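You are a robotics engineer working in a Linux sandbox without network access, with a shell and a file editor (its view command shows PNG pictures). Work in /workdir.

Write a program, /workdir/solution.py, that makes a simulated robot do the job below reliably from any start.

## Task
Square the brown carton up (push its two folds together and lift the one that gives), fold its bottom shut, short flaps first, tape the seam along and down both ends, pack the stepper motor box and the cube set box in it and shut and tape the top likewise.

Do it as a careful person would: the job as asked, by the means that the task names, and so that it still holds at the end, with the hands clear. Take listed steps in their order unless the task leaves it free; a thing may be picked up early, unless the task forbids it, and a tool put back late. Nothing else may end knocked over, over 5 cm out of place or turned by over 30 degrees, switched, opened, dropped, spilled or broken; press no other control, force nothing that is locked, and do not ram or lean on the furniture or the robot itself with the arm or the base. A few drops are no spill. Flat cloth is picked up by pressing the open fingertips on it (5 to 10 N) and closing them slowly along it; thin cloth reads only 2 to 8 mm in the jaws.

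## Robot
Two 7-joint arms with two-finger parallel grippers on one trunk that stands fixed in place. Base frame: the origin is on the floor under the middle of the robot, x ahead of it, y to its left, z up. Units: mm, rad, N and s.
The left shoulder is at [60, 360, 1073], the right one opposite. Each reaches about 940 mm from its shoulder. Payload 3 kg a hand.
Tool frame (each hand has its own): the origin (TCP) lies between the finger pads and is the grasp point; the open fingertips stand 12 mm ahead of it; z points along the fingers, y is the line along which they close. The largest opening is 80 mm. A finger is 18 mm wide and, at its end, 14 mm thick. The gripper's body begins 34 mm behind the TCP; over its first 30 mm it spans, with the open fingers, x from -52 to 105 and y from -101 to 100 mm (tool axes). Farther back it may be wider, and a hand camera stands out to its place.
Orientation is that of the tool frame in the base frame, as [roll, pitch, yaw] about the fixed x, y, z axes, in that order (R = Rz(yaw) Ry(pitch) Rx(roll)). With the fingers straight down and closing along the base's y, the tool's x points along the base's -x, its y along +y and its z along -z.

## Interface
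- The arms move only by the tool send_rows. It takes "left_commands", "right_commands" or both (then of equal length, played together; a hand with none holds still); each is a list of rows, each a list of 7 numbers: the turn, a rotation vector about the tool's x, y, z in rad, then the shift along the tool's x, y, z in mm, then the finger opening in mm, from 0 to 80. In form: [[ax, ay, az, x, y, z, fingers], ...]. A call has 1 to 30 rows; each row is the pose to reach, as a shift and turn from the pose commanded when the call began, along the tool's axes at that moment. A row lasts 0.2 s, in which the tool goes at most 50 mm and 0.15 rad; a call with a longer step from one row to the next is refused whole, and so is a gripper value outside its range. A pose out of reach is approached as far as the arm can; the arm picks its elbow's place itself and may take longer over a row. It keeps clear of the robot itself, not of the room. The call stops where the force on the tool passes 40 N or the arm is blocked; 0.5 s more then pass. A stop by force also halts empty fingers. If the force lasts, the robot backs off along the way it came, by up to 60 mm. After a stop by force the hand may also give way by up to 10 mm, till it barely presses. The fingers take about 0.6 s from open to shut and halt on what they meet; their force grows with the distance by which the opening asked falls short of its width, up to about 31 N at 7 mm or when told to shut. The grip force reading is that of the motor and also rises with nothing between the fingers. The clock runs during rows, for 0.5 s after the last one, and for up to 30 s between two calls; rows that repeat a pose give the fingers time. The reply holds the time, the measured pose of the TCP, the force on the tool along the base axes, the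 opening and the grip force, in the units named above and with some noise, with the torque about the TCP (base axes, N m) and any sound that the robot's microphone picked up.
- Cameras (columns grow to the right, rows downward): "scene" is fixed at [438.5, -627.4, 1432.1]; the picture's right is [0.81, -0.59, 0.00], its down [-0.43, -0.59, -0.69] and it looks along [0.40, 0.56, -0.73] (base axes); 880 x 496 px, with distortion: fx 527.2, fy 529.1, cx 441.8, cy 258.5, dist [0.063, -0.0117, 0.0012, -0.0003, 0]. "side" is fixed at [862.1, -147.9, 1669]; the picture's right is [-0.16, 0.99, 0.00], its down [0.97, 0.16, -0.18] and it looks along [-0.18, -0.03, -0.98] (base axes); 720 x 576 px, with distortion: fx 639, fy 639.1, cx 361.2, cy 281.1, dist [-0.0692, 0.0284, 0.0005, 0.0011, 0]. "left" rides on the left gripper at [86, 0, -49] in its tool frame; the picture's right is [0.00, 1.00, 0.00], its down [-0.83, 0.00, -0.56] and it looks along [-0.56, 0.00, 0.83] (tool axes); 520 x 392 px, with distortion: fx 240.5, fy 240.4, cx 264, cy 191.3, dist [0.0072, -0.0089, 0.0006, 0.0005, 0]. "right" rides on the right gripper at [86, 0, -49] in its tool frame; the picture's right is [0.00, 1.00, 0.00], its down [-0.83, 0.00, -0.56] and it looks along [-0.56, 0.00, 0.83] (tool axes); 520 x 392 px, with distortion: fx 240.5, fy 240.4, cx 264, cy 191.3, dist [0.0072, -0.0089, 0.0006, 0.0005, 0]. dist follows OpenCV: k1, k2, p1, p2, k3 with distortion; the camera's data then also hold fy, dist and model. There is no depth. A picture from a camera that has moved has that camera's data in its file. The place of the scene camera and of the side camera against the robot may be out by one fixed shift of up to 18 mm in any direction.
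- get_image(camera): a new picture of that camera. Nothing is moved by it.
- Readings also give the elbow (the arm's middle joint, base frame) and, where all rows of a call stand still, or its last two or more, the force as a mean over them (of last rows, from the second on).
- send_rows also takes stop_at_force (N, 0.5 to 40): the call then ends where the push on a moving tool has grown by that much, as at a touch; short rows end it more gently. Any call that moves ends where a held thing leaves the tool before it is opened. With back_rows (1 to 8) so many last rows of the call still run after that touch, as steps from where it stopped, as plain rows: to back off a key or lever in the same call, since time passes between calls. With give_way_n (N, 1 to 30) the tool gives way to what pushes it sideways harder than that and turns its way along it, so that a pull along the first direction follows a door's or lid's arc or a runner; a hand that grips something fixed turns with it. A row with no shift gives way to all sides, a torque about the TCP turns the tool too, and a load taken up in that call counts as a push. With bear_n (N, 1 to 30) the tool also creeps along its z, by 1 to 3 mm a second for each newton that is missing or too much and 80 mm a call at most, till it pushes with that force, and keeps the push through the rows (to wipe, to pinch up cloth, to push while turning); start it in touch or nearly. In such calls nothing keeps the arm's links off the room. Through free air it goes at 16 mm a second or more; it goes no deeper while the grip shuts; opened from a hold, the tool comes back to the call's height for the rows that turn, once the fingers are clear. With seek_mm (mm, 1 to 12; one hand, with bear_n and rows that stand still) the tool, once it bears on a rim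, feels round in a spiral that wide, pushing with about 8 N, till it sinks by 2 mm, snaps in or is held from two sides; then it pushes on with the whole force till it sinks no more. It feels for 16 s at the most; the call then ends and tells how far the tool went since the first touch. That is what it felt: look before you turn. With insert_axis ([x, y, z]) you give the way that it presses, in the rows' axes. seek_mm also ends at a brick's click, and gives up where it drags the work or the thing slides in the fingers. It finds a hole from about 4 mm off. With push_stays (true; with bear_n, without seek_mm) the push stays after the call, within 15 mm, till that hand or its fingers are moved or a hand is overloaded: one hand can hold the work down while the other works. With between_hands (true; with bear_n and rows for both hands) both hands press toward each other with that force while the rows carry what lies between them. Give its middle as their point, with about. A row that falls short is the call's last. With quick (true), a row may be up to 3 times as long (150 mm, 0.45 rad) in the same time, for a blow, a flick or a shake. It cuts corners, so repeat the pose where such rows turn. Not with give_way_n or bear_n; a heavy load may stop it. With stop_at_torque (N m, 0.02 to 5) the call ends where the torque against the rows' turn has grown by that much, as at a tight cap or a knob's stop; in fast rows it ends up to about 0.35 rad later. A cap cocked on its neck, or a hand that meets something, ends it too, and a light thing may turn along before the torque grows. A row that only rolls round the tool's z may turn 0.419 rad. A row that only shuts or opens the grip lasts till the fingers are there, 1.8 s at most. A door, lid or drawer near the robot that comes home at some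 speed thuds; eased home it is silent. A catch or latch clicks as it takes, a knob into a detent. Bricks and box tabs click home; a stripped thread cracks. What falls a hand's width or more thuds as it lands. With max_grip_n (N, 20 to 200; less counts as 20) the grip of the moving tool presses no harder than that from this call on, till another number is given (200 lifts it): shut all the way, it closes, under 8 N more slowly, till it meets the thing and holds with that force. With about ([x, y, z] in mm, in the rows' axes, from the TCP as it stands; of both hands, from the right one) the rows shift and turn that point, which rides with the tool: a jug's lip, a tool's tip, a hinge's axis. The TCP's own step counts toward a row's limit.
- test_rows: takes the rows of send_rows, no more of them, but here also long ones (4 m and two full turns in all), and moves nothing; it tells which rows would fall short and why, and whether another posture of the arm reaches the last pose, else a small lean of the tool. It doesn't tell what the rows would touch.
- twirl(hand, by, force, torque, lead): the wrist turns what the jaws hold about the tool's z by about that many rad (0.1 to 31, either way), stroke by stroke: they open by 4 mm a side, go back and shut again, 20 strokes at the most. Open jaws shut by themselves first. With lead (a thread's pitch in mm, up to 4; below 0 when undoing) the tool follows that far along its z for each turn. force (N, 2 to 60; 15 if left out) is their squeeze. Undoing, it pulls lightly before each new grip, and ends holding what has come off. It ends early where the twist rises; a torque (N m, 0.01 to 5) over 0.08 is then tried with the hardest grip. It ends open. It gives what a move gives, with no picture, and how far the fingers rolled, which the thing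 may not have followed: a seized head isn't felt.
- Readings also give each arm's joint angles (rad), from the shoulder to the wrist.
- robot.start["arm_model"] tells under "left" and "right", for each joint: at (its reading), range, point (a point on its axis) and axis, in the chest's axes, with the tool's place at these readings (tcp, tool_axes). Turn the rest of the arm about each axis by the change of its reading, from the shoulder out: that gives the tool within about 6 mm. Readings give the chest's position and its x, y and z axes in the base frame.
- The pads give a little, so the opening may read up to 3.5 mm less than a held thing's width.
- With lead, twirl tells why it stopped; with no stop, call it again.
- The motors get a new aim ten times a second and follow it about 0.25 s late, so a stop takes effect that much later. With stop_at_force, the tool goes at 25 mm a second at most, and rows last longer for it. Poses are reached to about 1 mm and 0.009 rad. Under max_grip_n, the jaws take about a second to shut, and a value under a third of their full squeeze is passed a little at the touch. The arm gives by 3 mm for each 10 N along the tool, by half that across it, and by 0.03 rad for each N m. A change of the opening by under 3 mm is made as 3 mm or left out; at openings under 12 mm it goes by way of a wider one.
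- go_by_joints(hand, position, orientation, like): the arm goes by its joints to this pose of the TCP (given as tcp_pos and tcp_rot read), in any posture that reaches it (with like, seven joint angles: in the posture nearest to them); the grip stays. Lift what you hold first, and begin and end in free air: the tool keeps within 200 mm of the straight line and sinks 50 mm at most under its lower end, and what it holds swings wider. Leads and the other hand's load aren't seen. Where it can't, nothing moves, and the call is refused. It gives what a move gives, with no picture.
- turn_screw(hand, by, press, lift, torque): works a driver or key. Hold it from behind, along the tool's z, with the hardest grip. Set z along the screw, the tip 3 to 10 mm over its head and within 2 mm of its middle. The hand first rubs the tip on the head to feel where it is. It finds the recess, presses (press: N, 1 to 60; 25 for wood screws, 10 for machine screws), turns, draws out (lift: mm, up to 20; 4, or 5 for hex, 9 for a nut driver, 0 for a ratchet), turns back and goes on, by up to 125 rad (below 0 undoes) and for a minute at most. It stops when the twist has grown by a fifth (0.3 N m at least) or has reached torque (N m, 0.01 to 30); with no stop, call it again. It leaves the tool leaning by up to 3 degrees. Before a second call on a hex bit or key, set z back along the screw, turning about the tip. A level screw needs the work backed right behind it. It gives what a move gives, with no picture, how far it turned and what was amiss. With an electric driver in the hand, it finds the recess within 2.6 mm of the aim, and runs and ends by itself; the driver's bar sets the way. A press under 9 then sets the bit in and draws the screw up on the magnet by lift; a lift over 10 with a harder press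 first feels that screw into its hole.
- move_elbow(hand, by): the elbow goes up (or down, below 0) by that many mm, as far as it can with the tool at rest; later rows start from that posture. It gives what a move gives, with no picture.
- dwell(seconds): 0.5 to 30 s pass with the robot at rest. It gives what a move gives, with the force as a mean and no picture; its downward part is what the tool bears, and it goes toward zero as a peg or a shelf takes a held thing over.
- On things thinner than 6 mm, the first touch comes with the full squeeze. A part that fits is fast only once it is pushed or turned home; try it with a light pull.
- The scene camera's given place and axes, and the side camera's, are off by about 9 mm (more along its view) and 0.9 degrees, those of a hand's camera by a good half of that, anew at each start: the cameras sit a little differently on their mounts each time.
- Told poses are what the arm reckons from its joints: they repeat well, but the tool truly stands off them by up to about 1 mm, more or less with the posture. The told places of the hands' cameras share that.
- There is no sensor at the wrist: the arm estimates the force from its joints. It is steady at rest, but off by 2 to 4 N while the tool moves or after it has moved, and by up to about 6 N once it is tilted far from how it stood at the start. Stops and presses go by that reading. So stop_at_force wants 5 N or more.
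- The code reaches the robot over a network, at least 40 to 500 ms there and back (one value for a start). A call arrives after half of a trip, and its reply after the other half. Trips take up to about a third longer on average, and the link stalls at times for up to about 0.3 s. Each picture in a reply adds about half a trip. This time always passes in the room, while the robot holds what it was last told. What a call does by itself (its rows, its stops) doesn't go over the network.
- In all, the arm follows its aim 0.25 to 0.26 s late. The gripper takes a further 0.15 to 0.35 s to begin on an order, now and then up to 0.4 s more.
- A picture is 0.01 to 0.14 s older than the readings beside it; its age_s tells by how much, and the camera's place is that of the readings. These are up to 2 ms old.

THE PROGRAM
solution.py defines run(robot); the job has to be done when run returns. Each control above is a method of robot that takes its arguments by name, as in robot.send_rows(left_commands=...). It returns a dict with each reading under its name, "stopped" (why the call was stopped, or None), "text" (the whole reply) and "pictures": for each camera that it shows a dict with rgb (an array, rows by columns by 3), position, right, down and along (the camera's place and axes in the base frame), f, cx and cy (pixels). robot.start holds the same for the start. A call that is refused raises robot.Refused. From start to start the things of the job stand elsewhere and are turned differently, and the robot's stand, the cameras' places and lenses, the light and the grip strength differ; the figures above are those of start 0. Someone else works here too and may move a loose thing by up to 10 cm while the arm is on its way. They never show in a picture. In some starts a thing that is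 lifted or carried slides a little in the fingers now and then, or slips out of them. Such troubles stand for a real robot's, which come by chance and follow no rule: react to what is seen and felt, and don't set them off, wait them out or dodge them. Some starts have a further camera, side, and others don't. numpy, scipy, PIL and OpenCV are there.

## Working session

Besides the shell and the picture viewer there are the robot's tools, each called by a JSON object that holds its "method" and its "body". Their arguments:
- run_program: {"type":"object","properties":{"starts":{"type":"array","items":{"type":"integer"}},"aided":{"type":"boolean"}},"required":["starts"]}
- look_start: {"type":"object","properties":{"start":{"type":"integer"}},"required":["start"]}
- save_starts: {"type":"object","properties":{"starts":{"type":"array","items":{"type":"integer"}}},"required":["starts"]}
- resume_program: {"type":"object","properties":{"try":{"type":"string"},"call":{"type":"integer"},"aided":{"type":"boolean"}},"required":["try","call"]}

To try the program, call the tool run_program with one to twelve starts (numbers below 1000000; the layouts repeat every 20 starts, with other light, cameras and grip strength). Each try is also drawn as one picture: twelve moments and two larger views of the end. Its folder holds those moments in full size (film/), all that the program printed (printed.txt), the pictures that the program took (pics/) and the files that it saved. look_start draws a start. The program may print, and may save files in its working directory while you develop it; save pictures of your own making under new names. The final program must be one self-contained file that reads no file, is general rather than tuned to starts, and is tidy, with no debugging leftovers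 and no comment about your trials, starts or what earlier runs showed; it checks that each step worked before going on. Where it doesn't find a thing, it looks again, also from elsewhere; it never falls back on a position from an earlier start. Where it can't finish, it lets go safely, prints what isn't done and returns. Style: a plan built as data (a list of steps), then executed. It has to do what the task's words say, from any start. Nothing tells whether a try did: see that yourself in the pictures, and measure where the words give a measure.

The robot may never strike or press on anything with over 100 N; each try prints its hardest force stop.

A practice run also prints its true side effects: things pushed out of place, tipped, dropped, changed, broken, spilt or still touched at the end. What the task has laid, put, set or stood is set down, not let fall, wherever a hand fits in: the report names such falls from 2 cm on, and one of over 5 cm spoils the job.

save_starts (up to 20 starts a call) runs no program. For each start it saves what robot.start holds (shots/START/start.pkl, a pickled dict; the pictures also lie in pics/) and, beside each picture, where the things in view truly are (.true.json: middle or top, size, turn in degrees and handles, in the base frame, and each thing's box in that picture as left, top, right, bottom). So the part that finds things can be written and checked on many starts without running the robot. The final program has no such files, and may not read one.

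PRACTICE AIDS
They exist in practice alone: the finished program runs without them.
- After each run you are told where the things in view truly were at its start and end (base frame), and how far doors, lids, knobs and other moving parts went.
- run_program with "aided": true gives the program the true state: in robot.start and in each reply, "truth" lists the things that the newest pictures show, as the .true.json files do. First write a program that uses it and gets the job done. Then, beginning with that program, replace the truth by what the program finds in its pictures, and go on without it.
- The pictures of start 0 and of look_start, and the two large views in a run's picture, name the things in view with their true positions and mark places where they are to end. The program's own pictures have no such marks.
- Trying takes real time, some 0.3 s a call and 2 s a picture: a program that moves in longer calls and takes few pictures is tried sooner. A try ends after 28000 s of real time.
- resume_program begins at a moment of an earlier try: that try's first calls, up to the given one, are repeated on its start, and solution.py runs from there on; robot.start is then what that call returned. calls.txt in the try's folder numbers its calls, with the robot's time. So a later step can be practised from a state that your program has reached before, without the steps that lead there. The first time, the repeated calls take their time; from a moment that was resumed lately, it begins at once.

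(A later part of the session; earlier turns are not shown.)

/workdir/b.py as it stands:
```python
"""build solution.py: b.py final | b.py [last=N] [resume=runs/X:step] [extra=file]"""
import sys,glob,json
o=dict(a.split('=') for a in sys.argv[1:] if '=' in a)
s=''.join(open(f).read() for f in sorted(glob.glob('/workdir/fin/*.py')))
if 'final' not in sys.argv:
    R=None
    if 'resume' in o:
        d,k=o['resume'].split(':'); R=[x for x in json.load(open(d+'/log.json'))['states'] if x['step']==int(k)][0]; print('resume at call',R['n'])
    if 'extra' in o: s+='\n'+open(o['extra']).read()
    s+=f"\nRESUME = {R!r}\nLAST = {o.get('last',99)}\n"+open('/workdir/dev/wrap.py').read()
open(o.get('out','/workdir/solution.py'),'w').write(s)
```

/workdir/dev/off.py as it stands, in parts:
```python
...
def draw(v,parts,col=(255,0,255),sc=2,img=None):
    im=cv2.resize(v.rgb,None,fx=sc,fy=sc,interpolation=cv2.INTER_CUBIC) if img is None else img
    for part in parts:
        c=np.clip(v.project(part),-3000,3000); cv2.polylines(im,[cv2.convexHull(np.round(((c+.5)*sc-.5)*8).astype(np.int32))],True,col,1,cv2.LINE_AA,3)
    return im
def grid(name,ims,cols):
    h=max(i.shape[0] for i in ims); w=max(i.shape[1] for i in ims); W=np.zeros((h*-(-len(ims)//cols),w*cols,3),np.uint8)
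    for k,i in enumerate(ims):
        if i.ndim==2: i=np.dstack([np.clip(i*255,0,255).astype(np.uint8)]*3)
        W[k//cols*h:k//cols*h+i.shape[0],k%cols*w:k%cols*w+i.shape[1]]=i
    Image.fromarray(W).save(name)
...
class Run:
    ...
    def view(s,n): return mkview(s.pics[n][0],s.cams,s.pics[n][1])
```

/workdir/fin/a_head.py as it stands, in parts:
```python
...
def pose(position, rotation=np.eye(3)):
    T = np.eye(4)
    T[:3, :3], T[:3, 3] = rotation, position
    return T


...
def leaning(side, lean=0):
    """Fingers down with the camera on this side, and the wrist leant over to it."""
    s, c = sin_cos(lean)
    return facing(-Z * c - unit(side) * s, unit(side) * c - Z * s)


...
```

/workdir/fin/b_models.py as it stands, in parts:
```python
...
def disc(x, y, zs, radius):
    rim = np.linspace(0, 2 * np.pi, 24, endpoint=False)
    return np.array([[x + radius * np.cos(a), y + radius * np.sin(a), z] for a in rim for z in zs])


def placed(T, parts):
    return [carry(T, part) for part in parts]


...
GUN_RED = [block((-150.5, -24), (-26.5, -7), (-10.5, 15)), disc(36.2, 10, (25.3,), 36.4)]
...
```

```bash
cd /workdir; python b.py final out=/workdir/good_v1.py; grep -v ' travel ' runs/039_start6/log.txt | sed -E 's/l\[62[0-9],-42,91[0-9]\][^r]*o4[56]\.[0-9]( T[^ ]*)? r\[/L r[/; s/ run_tape tape//' | cut -c1-200 | sed -n '1,/STEP 13/p' | grep -v 'pic left look see_carton'
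```

```text
#185 STEP 8 tape the bottom
#187 403s  tape l[624,-42,930] e[0.4,-0.2,3.8] F[0,1,8] o45.8 T[0.16,0.29,0.07] 
#188 405s  tape l[624,-42,919] e[0.3,-0.5,5.9] F[-1,2,11] o45.0 
#190 pic right take_gun tape C[694,-60,856] y165.0 t90 w88 b(89,93,90,-) S[795,298,765] y0.0 Q[645,297,755] y0.0 G[794,-586,769] y10.0
#190 = find_gun T[794.4,-585.9,768.9] y10.1 z0.0 0.2s
#191 410s  take_gun tape L r[752,-610,815] e[-0.1,0.4,0.7] F[1,0,-0] o60.0 
#192 413s  take_gun tape L r[753,-610,770] e[0.5,0.4,1.2] F[0,-0,0] o60.0 
#193 416s  jaws take_gun tape L r[752,-610,770] e[0.1,0.5,1] F[-0,-1,-0] o22.0 
#194 pic right take_gun tape C[694,-60,856] y165.0 t90 w88 b(89,93,90,-) S[795,298,765] y0.0 Q[645,297,755] y0.0 G[793,-585,769] y10.0
#194 = find_held_gun None 0.0s
#195 423s  tape L r[718,-332,1134] e[0.3,1.3,1.1] F[2,-0,-5] o22.0 T[0.39,0.35,0.21] 
#196 425s  tape L r[732,-278,1160] e[0.6,0.1,0.3] F[4,-1,-6] o22.0 T[0.27,0.18,0.47] 
#197 428s  L r[856,-103,1120] e[-0.1,1,0.6] F[4,-1,-6] o22.0 T[0.33,0.17,0.46] 
#198 pic right C[694,-60,856] y165.0 t90 w88 b(90,93,90,95) S[795,298,765] y0.0 Q[645,297,755] y0.0 G[873,-108,1075] y-19.0 t90
#198 = find_held_gun T[-46,-17,0] y180.0 z-10.0 0.0s
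#199 430s  roll L r[856,-103,1038] e[0.1,1.3,0.5] F[3,1,-8] o22.0 T[0.43,0.12,0.35] 
#200 432s  roll meet L r[845,-101,1037] e[0.3,0.4,-0] F[4,2,-6] o22.0 T[0.35,0.44,0.4] 
#201 434s  roll meet L r[838,-98,1037] e[0.4,0.9,0.1] F[4,1,-6] o22.0 T[0.25,0.24,0.45] 
#202 435s  roll meet L r[834,-98,1038] e[0.4,-0,0.2] F[5,-1,-6] o22.0 T[0.16,-0.17,0.28] 
#203 440s  roll L r[822,-94,1104] e[-0.2,1.2,0.1] F[4,1,-6] o22.0 T[0.25,0.2,0.18] heard: rip 
#204 442s  roll meet L r[802,-89,1113] e[0,0.6,0.2] F[4,1,-6] o22.0 T[0.25,0.33,0.44] 
#205 444s  roll meet L r[802,-89,1107] e[-0.3,1,0.7] F[4,-0,-6] o22.0 T[0.25,0.19,0.34] 
#206 445s  roll meet L r[802,-89,1104] e[-0.2,0.2,2.2] F[4,0,0] o22.0 T[0.31,0.34,0.28] heard: rip 
#207 451s  roll L r[704,-63,1105] e[0.4,0,4.1] F[6,2,5] o22.0 T[0.38,0,0.45] heard: rip, rip, rip 
#208 453s  l[618,-29,958] e[0.9,0.3,1] F[-0,0,1] o46.0 r[704,-63,1105] e[0.5,0.1,4.1] F[6,1,5] o22.0 T[0.38,0.03,0.53] 
#209 459s  l[709,-3,926] e[0.4,0.2,1.3] F[1,1,1] o80.0 T[0.21,0.07,-0.29] r[704,-63,1105] e[0.4,0.5,4.1] F[4,0,6] o22.0 T[0.15,0.17,0.51] 
#210 461s  l[709,-3,918] e[0.2,0.6,9.5] F[-3,3,17] o80.0 T[-0.04,0.34,-0.04] r[704,-63,1105] e[0,0.5,4] F[5,1,5] o22.0 T[0.07,0.06,0.5] 
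#211 468s  roll l[709,-3,918] e[0.3,0.4,9.5] F[-3,3,17] o80.0 T[-0.04,0.35,-0.06] r[575,-28,1110] e[-0.1,0,0.4] F[4,-1,-7] o22.0 T[0.25,0.3,0.39] heard: rip, rip, rip 
#212 475s  roll l[709,-3,918] e[0.5,0.5,9.5] F[-3,3,17] o80.0 T[0,0.4,-0.07] r[390,21,956] e[-0.5,0.1,0.3] F[4,0,-7] o22.0 T[0.48,0.34,0.37] 
#213 476s  roll meet l[709,-3,918] e[0.5,0.5,9.5] F[-3,3,17] o80.0 T[0,0.39,-0.09] r[394,20,937] e[-0.4,-0.1,0.7] F[4,0,-7] o22.0 T[0.44,0.28,0.33] 
#214 478s  roll meet l[709,-3,918] e[0.5,0.5,9.5] F[-3,3,17] o80.0 T[0,0.4,-0.08] r[401,19,936] e[-0.2,0.3,0.5] F[4,1,-9] o22.0 T[0.51,0.26,0.28] 
#215 479s  roll meet l[710,-3,918] e[0.9,0.3,9.6] F[-2,2,17] o80.0 T[0,0.37,-0.08] r[403,19,935] e[-2.4,1.4,-0.5] F[1,2,-8] o22.0 T[0.51,0.47,0.25] heard: rip 
#216 483s  roll l[710,-3,919] e[1.6,0.5,9.9] F[1,1,17] o80.0 T[-0.01,0.37,0.01] r[404,18,892] e[-2.5,1,0.1] F[-1,2,-7] o22.0 T[0.39,0.55,0.21] heard: rip, rip 
#217 486s  roll l[710,-3,919] e[1.7,0.6,9.8] F[0,2,17] o80.0 T[-0.01,0.36,0.03] r[455,4,988] e[-0.2,0.5,0.7] F[3,1,-8] o22.0 T[0.53,0.61,0.29] 
#218 489s  roll l[710,-3,919] e[1.7,0.6,9.8] F[1,2,17] o80.0 T[-0.01,0.36,0.01] r[506,-9,1026] e[-1.5,1.5,1.2] F[-1,2,-7] o22.2 T[0.51,0.78,0.07] heard: snap 
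#219 491s  roll l[710,-3,919] e[1.7,0.8,9.8] F[1,2,17] o80.0 T[-0.04,0.35,0.01] r[471,-0,1025] e[-0.2,0.4,0.7] F[5,0,-7] o22.2 T[0.24,0.31,0.49] 
#220 pic right C[695.5,-59,856] y166.0 t90 w87 b(90,93,90,-) S[795,298,765] y0.0 Q[645,297,755] y0.0 G[510,-9,997] y-15.0 t90
#220 = find_held_gun None 0.0s
#221 496s  l[747,134,1028] e[0.9,0.8,0.8] F[-0,2,1] o80.0 T[0.04,0.18,-0.2] r[584,-238,1162] e[0.3,0.3,-0.3] F[3,1,-7] o22.0 T[0.4,0.35,0.28] 
#222 503s  put_gun_back tape r[650,-610,1000] e[0.5,0.7,-0] F[0,0,-6] o22.0 T[-0.05,0.34,-0.07] 
#223 505s  put_gun_back tape r[752,-609,785] e[0.3,1.3,0.7] F[1,-0,-5] o22.0 T[-0.03,0.46,0.06] 
#224 508s  put_gun_back tape r[753,-610,770] e[0.6,0.6,1.1] F[1,2,-4] o22.0 
#225 510s  jaws put_gun_back tape r[753,-610,770] e[0.5,0.6,0.3] F[1,2,-0] o60.0 
#226 511s  put_gun_back tape r[753,-610,879] e[0.5,0.9,0.3] F[0,-0,-1] o60.0 
#231 pic right look see_carton tape C[696,-51,856] y166.0 t90 w87 b(90,93,90,95) S[795,298,765] y0.0 Q[645,297,755] y0.0
#231 = find_carton C[695.7,-51.1] y-13.7 w88.3 f[84,91,84,90] r0 p0 b739.9 0.3s
#231 = tape_shown (0.80 1.00 1.00) 0.0s
#231 STEP 9 turn the carton over
#233 527s  roll_carton turn_over l[719,46,860] e[0.5,-0.1,0.9] F[1,2,3] o28.5 T[0.28,0.2,-0.42] r[672,-148,860] e[0.1,0.2,0.9] F[3,0,-3] o27.5 
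#234 529s  roll_carton turn_over l[718,36,861] e[3.3,6.7,1.7] F[3,11,1] o28.5 T[0.15,0.13,-0.55] r[676,-136,860] e[0.6,-5.2,0.5] F[1,-11,-2] o27.5 T[0.16,0.14,0.15] 
#235 531s  roll_carton turn_over l[718,36,872] e[3.2,6.6,0.6] F[3,12,0] o28.5 T[0.11,0.23,-0.36] r[676,-136,871] e[0.5,-5.3,0.1] F[1,-10,-4] o27.5 T[0.26,0.09,0.29] 
#236 537s  roll_carton turn_over l[707,44,856] e[3.4,6.9,0.7] F[2,12,1] o28.5 T[0.12,-0.06,-0.29] r[694,-132,856] e[1.3,-5.1,0.1] F[2,-9,-0] o27.5 T[0.22,0.15,0.39] 
#237 539s  roll_carton turn_over l[707,43,847] e[3.5,6,2.9] F[1,12,5] o28.5 T[0.21,0.02,-0.21] r[694,-133,845] e[1.9,-5.6,1.1] F[-0,-11,2] o28.0 T[0.32,0.07,0.34] 
#238 541s  roll_carton turn_over l[704,48,845] e[0.1,-0.1,0.8] F[1,1,2] o28.5 r[692,-138,844] e[-0.1,0.2,-0] F[2,2,-0] o27.5 T[0.06,0.39,0.18] 
#239 543s  roll_carton turn_over l[708,93,845] e[0.6,-0,0.9] F[0,3,0] o28.5 T[-0.21,-0.06,-0.14] r[689,-183,844] e[0.7,0.4,0.3] F[3,1,-1] o27.5 T[0.23,0.46,0.35] 
#244 pic right look see_carton roll_carton turn_over C[695.5,-44.5,843.5] y-95.0 t93 w87 b(90,92,90,94) S[795,298,765] y0.0 Q[645,297,755] y0.0
#244 = find_carton C[695.3,-44.5] y-4.2 w91.9 f[1,1,-3,1] r0 p270 b739.9 0.2s
#246 559s  roll_carton turn_over l[679,58,847] e[0,0.4,0.8] F[-0,2,2] o28.0 T[0.18,0.04,-0.34] r[665,-142,846] e[0.4,0.8,0.2] F[3,-0,-4] o28.0 T[0.2,-0.08,0.28] 
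#247 561s  roll_carton turn_over l[679,46,847] e[1.4,7.1,0.8] F[-0,15,3] o28.0 T[0.3,0.21,-0.62] r[668,-131,847] e[1.8,-5.9,1.3] F[4,-13,-1] o28.5 T[0.31,0.08,0.1] 
#248 562s  roll_carton turn_over l[679,46,857] e[1.4,6.7,-1.1] F[-0,14,-2] o28.8 T[0.45,0.15,-0.59] r[668,-131,858] e[2.4,-6.1,0.5] F[4,-12,-1] o28.5 T[0.41,0.05,0.12] 
#249 569s  roll_carton turn_over l[708,16,824] e[2.9,6.4,1.3] F[2,15,2] o28.5 T[0.05,0.01,-0.49] r[667,-155,822] e[1.6,-5.3,-0.2] F[0,-12,-1] o28.5 T[0.02,0.16,0.22] 
#250 571s  roll_carton turn_over l[708,16,812] e[2.9,6.8,1.8] F[2,14,2] o28.2 T[0.16,-0.08,-0.26] r[668,-155,811] e[2.4,-5.4,0.3] F[0,-11,-0] o28.2 T[0.1,0.15,0.23] 
#251 573s  roll_carton turn_over l[708,21,812] e[0.4,0.5,1] F[1,2,2] o28.0 T[-0.04,-0.14,-0.23] r[663,-159,811] e[-0,1.3,0.1] F[2,1,-0] o28.0 T[0.15,0.21,0.32] 
#252 574s  roll_carton turn_over l[719,64,811] e[0.5,0,0.8] F[0,2,-0] o28.0 T[0.04,-0.09,-0.29] r[652,-202,810] e[0.3,1.9,0] F[2,1,-1] o28.0 T[0.13,0.21,0.23] 
#257 pic right look see_carton roll_carton turn_over C[683,-69,787] y-15.0 t90 w87 b(90,90,90,93) S[795,298,765] y0.0 Q[645,297,755] y0.0
#257 = find_carton C[682.5,-68.8] y-15.3 w93.1 f[-0,-0,1,2] r0 p0 b739.9 0.3s
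#257 STEP 10 spread the long top flaps
#259 589s  trace spread_long_flaps l[692,4,901] e[-0.1,0.8,0.2] F[-1,-0,1] o49.5 T[0.23,-0.03,-0.15] r[673,-140,901] e[0.2,1.1,0.3] F[0,-0,-0] o50.0 
#264 pic right look see_carton spread_long_flaps C[682,-69,787] y-15.0 t90 w87 b(90,90,90,93) t(-30,0,-30,0) S[795,298,765] y0.0 Q[645,297,755] y0.0
#264 = find_carton C[681.6,-68.7] y-15.3 w93.2 f[-30,-0,-30,2] r0 p0 b739.9 0.3s
#264 STEP 11 pack the stepper motor box
#267 pic left look box_inside pack C[682,-69,787] y-15.0 t90 w87 b(90,90,90,93) t(-30,0,-30,0) S[795,298,765] y0.0 Q[645,297,755] y0.0
#267 = find_box None 0.0s
#270 pic left look see_box pack C[682,-69,787] y-15.0 t90 w87 b(-,90,90,93) t(-30,0,-30,0) S[795,298,765] y0.0 Q[645,297,755] y0.0
#270 = find_box B[796.6,297.6] y0.1 (70.0, 50.0, 50.0) 0.3s
#275 pic left come_to_box take_box pack C[682,-69,787] y-15.0 t90 w87 b(90,90,90,93) t(-30,0,-30,0) S[795,298,765] y0.0 Q[645,297,755] y0.0
#275 = refit_box (B[794.5,299.7] y0.5 (70.0, 50.0, 50.0) 0.94) 0.0s
#276 618s  take_box pack l[800,299,845] e[0.3,-0.7,0.9] F[0,-0,2] o79.5 
#277 621s  take_box pack l[799,300,790] e[-0.2,0.5,0.4] F[-0,1,2] o79.5 
#278 624s  jaws take_box pack l[799,300,790] e[-0.1,0.2,0.9] F[0,0,2] o49.8 
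#279 630s  carry_box pack l[646,-59,853] e[0.5,0.1,0.2] F[0,-1,-2] o49.8 
#280 634s  carry_box pack l[647,-62,806] e[1.6,-3.3,17.5] F[-4,0,28] o49.8 T[0.3,0.05,-0.06] 
#281 637s  jaws pack l[646,-65,815] e[1.3,-5.9,26.3] F[-2,-1,4] o69.8 
#282 639s  pack l[646,-58,863] e[0.5,0.9,0.1] F[-0,-1,0] o69.8 
#286 pic left look box_inside pack C[682,-65,787] y-15.0 t90 w87 b(90,90,90,93) t(-37,0,-33,0) S[642,-60,772] y-15.0 Q[645,297,755] y0.0
#286 = find_box B[638.8,-58.6] y-15.4 (70.0, 50.0, 50.0) 0.1s
#286 STEP 12 pack the cube set box
#289 pic left look box_inside pack C[682,-65,787] y-15.0 t90 w87 b(90,90,90,93) t(-37,0,-33,0) S[642,-60,772] y-15.0 Q[645,297,755] y0.0
#289 = find_box None 0.0s
#292 pic left look see_box pack C[682,-65,787] y-15.0 t90 w87 b(-,90,90,-) t(-37,0,-33,0) S[642,-60,772] y-15.0 Q[645,297,755] y0.0
#292 = find_box B[646.2,295.9] y-0.6 (80.0, 55.0, 30.0) 0.4s
#294 test pack left hand would fall short: row 8, 9 (row 8: joint 2, 7 at its end (1 is at the shoulder); short by 2.0 mm and 0.489 rad; another 
#297 pic left come_to_box take_box pack C[682,-65,787] y-15.0 t90 w87 b(90,90,90,93) t(-37,0,-33,0) S[642,-60,772] y-15.0 Q[645,297,755] y0.0
#297 = refit_box (B[645.7,296.4] y0.2 (80.0, 55.0, 30.0) 0.94) 0.0s
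#298 660s  take_box pack l[616,297,824] e[0.2,0.3,0.2] F[-0,1,2] o79.8 
#299 664s  take_box pack l[616,296,769] e[0.3,-0,0.6] F[0,-0,2] o79.8 
#300 666s  jaws take_box pack l[616,297,769] e[0.4,0.5,0.2] F[0,-0,2] o54.5 
#301 672s  carry_box pack l[698,-73,854] e[-0,0.1,0.8] F[-0,1,-0] o54.5 
#302 676s  carry_box pack l[700,-77,806] e[1.5,-3.7,17] F[-4,-4,24] o54.5 T[0.7,0.1,-0.14] 
#303 679s  jaws pack l[700,-80,815] e[2.2,-6.4,25.8] F[-3,2,4] o74.5 
#304 681s  pack l[698,-73,863] e[0.5,0.5,0.2] F[1,-1,2] o74.5 T[0.21,0.1,-0.16] 
#308 pic left look box_inside pack C[680.5,-62,787] y-15.0 t90 w87 b(90,90,90,90) t(-40,0,-33,0) S[640,-57,772] y-15.0 Q[718,-81,762] y-15.0
#308 = find_box B[717.1,-81] y164.3 (80.0, 55.0, 30.0) 0.2s
#308 STEP 13 fold the short top flaps
```

View /workdir/runs/039_start6/film.png

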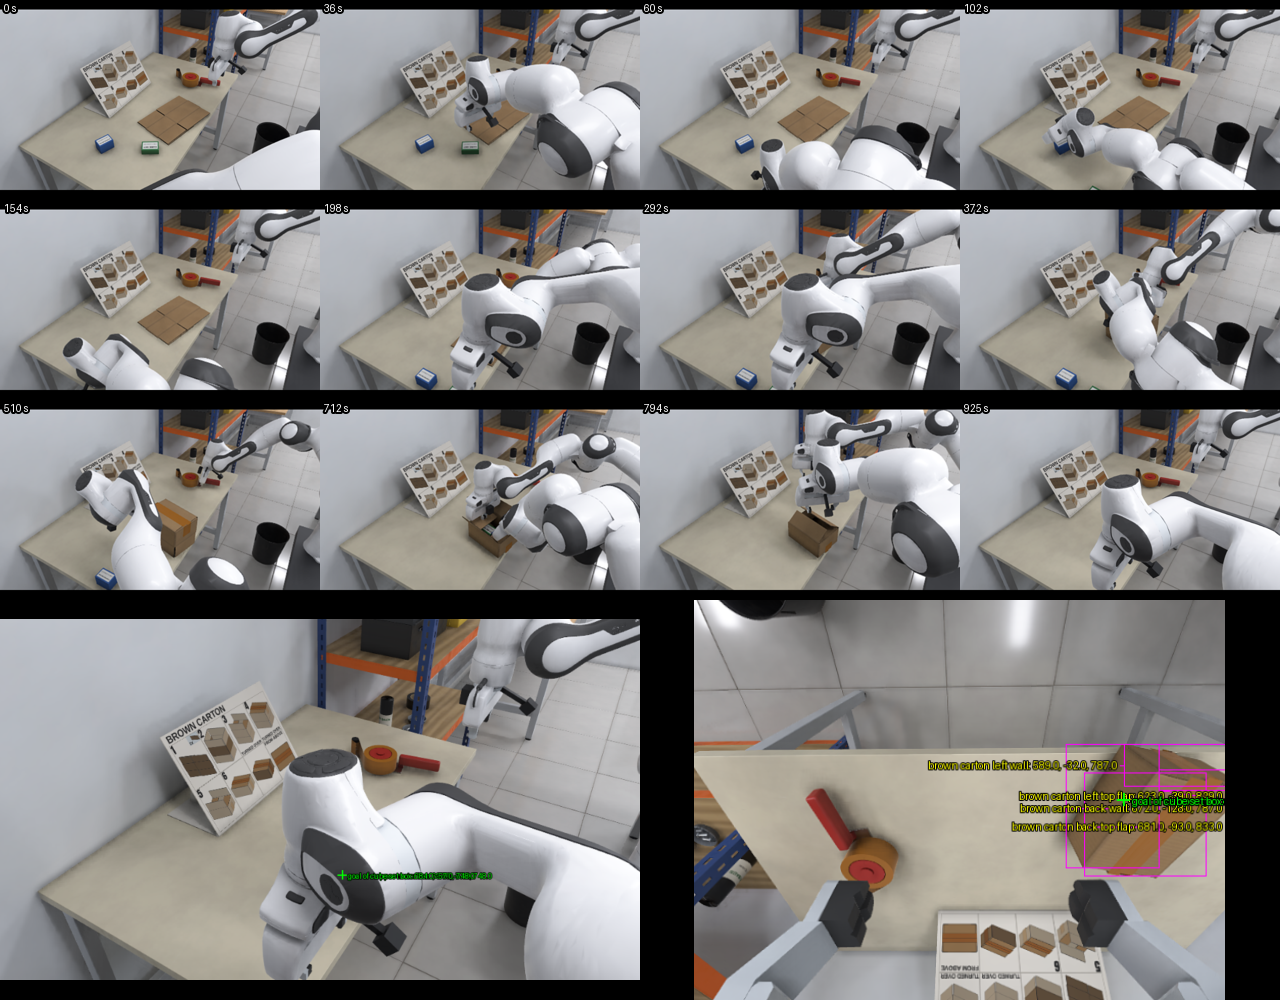

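```bash
cd /workdir && grep -v ' travel ' runs/039_start6/log.txt | sed -E 's/l\[6[0-9]+,-[0-9]+,85[0-9]\][^r]*o4[456]\.[0-9]( T[^ ]*)? r\[/L r[/; s/ run_tape tape//' | cut -c1-180 | sed -n '/STEP 13/,$p' | grep -v 'pic left look see_carton' | grep -vE 'put_gun|take_gun'; cat > tmp/t.py <<'E'
exec(open('/workdir/dev/off.py').read())
r=Run('039_start6'); ims=[]
G=pose([-46, -17, 0], leaning(-X, 10))
for n in (194,198,220):
    v=r.view(n); ims.append(draw(v,placed(v.tool@np.linalg.inv(G),GUN_RED+[disc(141.5,-50.5,(-25,25),12)]),sc=1))
ns=sorted(r.pics)
for n in (231,ns[-2],ns[-1]): ims.append(cv2.resize(r.view(n).rgb[60:321,90:437],(520,392),interpolation=cv2.INTER_CUBIC))
grid('tmp/m.png',ims,3)
E
python tmp/t.py
```

```text
#308 STEP 13 fold the short top flaps
#310 701s  trace fold_short_flaps l[611,-50,842] e[0.6,-0.9,4.6] F[1,0,7] o0.0 r[749,-86,839] e[1.7,0.3,4.3] F[3,-0,6] o0.0 
#311 712s dwel wait fold_short_flaps l[611,-50,841] e[0.4,-0.8,3.6] F[0,0,6] o0.0 r[749,-86,839] e[1.6,0.4,4.1] F[4,-0,6] o0.0 
#312 714s  trace fold_short_flaps l[597,-45,860] e[0.4,-0,0.5] F[-1,0,0] o0.0 r[765,-90,865] e[0.4,1.1,0.8] F[0,0,0] o0.0 
#317 pic right look see_carton fold_short_flaps C[685.5,-64,787] y-15.0 t90 w87 b(90,90,90,90) t(-40,59,-33,59) S[645,-59,772] y-15.0 Q[722,-83,762] y-14.0
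#317 = find_carton None 0.3s
#321 pic right look see_carton fold_short_flaps C[685.5,-64,787] y-15.0 t90 w87 b(90,90,90,90) t(-40,59,-33,59) S[645,-59,772] y-15.0 Q[722,-83,762] y-14.0
#321 = find_carton None 0.3s
#325 pic right look see_carton fold_short_flaps C[685.5,-64,787] y-15.0 t90 w87 b(90,90,90,90) t(-40,59,-33,59) S[645,-59,772] y-15.0 Q[722,-83,762] y-14.0
#325 = find_carton None 0.3s
#329 pic right look see_carton fold_short_flaps C[685.5,-64,787] y-15.0 t90 w87 t(-40,59,-33,59) S[645,-59,772] y-15.0 Q[722,-83,762] y-14.0
#329 = find_carton C[684.4,-63.8] y-14.6 w91.6 f[-40,63,-32,58] r0 p0 b739.9 0.3s
#329 STEP 14 fold the long top flaps
#332 743s  trace fold_long_flaps l[698,-14,819] e[0.8,-0.4,6.1] F[1,-0,12] o79.5 T[0.22,0.19,-0.08] 
#334 753s  trace press_long_flaps fold_long_flaps l[699,-14,818] e[1.1,-0.4,5.6] F[-1,1,12] o79.5 T[0.24,0.33,-0.04] r[672,-112,872] e[0.9,1.2,3.9] F[1,-2,5] o50.0 T[0.28,-0.02,0.0
#335 756s  trace press_long_flaps fold_long_flaps l[698,-14,818] e[1,-0.5,5.6] F[-0,0,11] o79.2 T[0.24,0.31,-0.03] r[674,-105,848] e[1.6,4.1,10.8] F[4,4,21] o49.8 T[0.4,0.38,0.26] 
#336 759s  trace fold_long_flaps l[697,-13,916] e[-0.5,0.7,1.2] F[-0,0,1] o79.5 r[674,-105,849] e[1.6,4,11.2] F[3,3,22] o49.8 T[0.41,0.38,0.26] 
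#339 769s  trace press_long_flaps fold_long_flaps l[697,-14,873] e[-0,-0.1,5.4] F[2,0,6] o50.0 T[0.08,0.27,0.04] r[674,-106,849] e[1.6,3.9,11.2] F[2,2,22] o50.0 T[0.37,0.39,0.34] 
#340 771s  trace press_long_flaps fold_long_flaps l[695,-22,849] e[-0.9,-3.7,11.4] F[-3,-2,21] o50.5 T[-0.14,0.24,0.03] r[674,-105,849] e[1.6,4,11.2] F[3,2,21] o49.8 T[0.36,0.38,0.
#341 787s dwel wait fold_long_flaps l[695,-22,849] e[-0.8,-3.6,11.3] F[-3,-2,21] o50.5 T[-0.13,0.23,0.05] r[674,-105,849] e[1.7,4.1,11.2] F[3,2,21] o50.0 T[0.38,0.39,0.29] 
#342 790s  trace fold_long_flaps l[702,3,888] e[0.1,0.6,1.1] F[-0,-1,1] o50.5 T[0.22,-0.23,0] r[668,-130,888] e[0.7,0.7,0.6] F[1,-1,-0] o50.0 
#347 pic right look see_carton fold_long_flaps C[685.5,-64,787] y-15.0 t90 w87 b(90,90,90,90) t(53,89,53,89) S[645,-59,772] y-15.0 Q[722,-83,762] y-14.0
#347 = find_carton C[685.1,-64.4] y-14.9 w92.7 f[52,92,53,92] r0 p0 b739.9 0.3s
#347 STEP 15 tape the top
#349 803s  tape l[616,-47,861] e[0.6,-0.7,3.8] F[-1,1,7] o45.8 
#350 805s  tape l[616,-47,850] e[0.3,-1,5.4] F[-1,2,10] o45.0 
#352 = find_gun T[795.2,-585.4,768.9] y10.2 z0.0 0.2s
#356 = find_held_gun None 0.0s
#357 823s  tape L r[712,-335,1076] e[0.7,1.6,0.4] F[4,-2,-7] o22.0 T[0.61,0.28,0.42] 
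#358 824s  tape L r[725,-280,1091] e[0.8,1.4,0.2] F[4,-1,-7] o22.0 T[0.52,0.19,0.72] 
#359 828s  L r[849,-107,1051] e[0.5,0.2,0.8] F[5,0,-7] o22.0 T[0.34,0.29,0.62] 
#360 pic right C[685.5,-64,787] y-15.0 t90 w87 b(90,90,90,90) t(90,90,90,90) S[645,-59,772] y-15.0 Q[722,-83,762] y-14.0 G[866,-111,1007] y-33.0 t90
#360 = find_held_gun T[-49.7,-17,1.7] y180.0 z-11.7 0.0s
#361 830s  roll L r[849,-107,969] e[0.5,0.5,0.7] F[4,-1,-7] o22.0 T[0.43,0.21,0.54] 
#362 832s  roll meet L r[837,-104,968] e[0.3,0.4,0.1] F[4,0,-8] o22.0 T[0.45,0.28,0.37] 
#363 834s  roll meet L r[830,-103,969] e[0.4,0.1,0.5] F[3,1,-8] o22.0 T[0.58,0.08,0.37] 
#364 835s  roll meet L r[826,-102,969] e[0.6,0.1,0.6] F[6,-0,-6] o22.0 T[0.34,-0.2,0.27] 
#365 841s  roll L r[815,-98,1035] e[0.4,0.2,0.4] F[4,-1,-6] o22.0 T[0.47,0.11,0.54] heard: rip, snap, rip, rip 
#366 843s  roll meet L r[794,-92,1045] e[0.6,1.2,0.7] F[3,-1,-7] o22.0 T[0.57,0.12,0.41] 
#367 845s  roll meet L r[794,-92,1037] e[0.3,1.5,-0] F[4,-0,-6] o22.0 T[0.23,0.13,0.5] 
#368 846s  roll meet L r[794,-92,1035] e[0.3,0.8,1.8] F[4,-1,0] o22.0 T[0.16,0.23,0.44] heard: rip 
#369 848s  roll meet l[616,-47,849] e[0.3,-0.9,4.7] F[-0,1,8] o45.8 r[794,-92,1035] e[0.1,0.8,5.4] F[4,-1,7] o22.0 T[0.18,0.18,0.43] 
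#370 854s  roll l[616,-47,849] e[0.3,-0.9,4.7] F[-1,1,8] o45.8 r[696,-66,1035] e[0.8,0.7,4.6] F[7,-1,8] o22.0 T[0.21,-0.2,0.51] heard: rip, rip, rip 
#371 856s  l[609,-33,889] e[0.4,0.8,1] F[-1,0,1] o46.0 r[696,-66,1035] e[0.8,0.8,4.6] F[6,-2,9] o22.0 T[0.2,-0.12,0.47] 
#372 861s  l[701,-7,857] e[0.7,0.6,0.7] F[-0,2,1] o80.0 T[-0.2,-0.04,-0.15] r[696,-66,1035] e[0.9,0.8,4.6] F[5,-1,9] o22.0 T[0.3,-0.07,0.43] heard: rip 
#373 864s  l[700,-7,849] e[-0.2,0.2,9.3] F[-5,4,20] o80.0 T[-0.21,0.2,-0.24] r[696,-66,1035] e[0.5,0.9,4.6] F[5,-1,8] o22.0 T[0.27,-0.14,0.43] 
#374 870s  roll l[700,-7,849] e[-0.1,0.2,9.3] F[-5,4,20] o80.0 T[-0.21,0.2,-0.21] r[566,-32,1042] e[0.1,0.9,0.6] F[5,0,-8] o22.0 T[0.6,0.12,0.52] heard: rip, rip, rip 
#375 878s  roll l[700,-7,849] e[0.1,0.1,9.3] F[-5,4,20] o80.0 T[-0.21,0.18,-0.24] r[382,17,887] e[-0.2,0.9,0.7] F[5,0,-8] o22.0 T[0.54,0.18,0.55] 
#376 880s  roll meet l[700,-7,849] e[0.1,0.1,9.3] F[-5,4,20] o80.0 T[-0.22,0.19,-0.21] r[386,16,868] e[-0.2,0.5,0.5] F[4,0,-8] o22.0 T[0.57,0.19,0.39] 
#377 881s  roll meet l[700,-7,849] e[0.2,0.1,9.3] F[-5,4,20] o80.0 T[-0.22,0.2,-0.21] r[393,14,868] e[0.1,1,0.7] F[3,-0,-8] o22.0 T[0.41,0.17,0.46] 
#378 883s  roll meet l[700,-7,849] e[0.2,0.1,9.3] F[-4,4,20] o80.0 T[-0.22,0.2,-0.24] r[394,13,867] e[-2.2,1,0.2] F[-0,1,-8] o22.0 T[0.58,0.37,0.46] heard: rip 
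#379 886s  roll l[701,-7,849] e[1,0.1,9.2] F[-1,2,19] o80.0 T[-0.19,0.29,-0.14] r[395,14,823] e[-3,1.9,0.1] F[-2,2,-7] o22.0 T[0.49,0.39,0.54] heard: rip, rip, snap, rip 
#380 890s  roll l[701,-7,849] e[1.1,0.1,9.2] F[-2,3,19] o80.0 T[-0.2,0.27,-0.1] r[446,-1,918] e[-0.4,0.4,-0] F[1,0,-7] o22.0 T[0.51,0.71,0.28] heard: rip 
#381 893s  roll l[701,-7,849] e[1.1,0.1,9.2] F[-1,2,19] o80.0 T[-0.19,0.28,-0.13] r[498,-14,956] e[-0.8,1.1,0.1] F[-1,1,-7] o22.2 T[0.54,0.78,0.32] heard: snap 
#382 895s  roll l[701,-7,849] e[1.2,0.1,9.2] F[-2,2,20] o80.0 T[-0.19,0.28,-0.14] r[462,-4,956] e[0,0.8,0.6] F[4,-0,-7] o22.2 T[0.46,0.25,0.37] 
#383 pic right C[686.5,-64.5,787] y-15.0 t90 w87 b(90,90,90,90) t(90,90,90,90) S[646,-60,772] y-15.0 Q[723,-83,762] y-14.0 G[501,-14,929] y-14.0 t90
#383 = find_held_gun None 0.0s
#384 899s  l[736,130,958] e[-0.1,0.1,0.4] F[-0,1,0] o80.0 T[-0.13,-0.13,-0.46] r[577,-242,1094] e[0.5,0.6,0.3] F[4,1,-8] o22.0 T[0.52,0.19,0.36] 
#393 pic right look see_carton tape C[687,-57.5,787] y-15.0 t90 w87 b(90,90,90,-) t(90,90,90,90) S[647,-53,772] y-15.0 Q[724,-76,762] y-14.0
#393 = find_carton C[686.9,-57.6] y-14.8 w93.1 f[85,90,85,93] r0 p0 b739.9 0.3s
#393 = tape_shown (1.00 1.00 1.00) 0.0s
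#394 PRINT The carton is packed, shut and taped.
```

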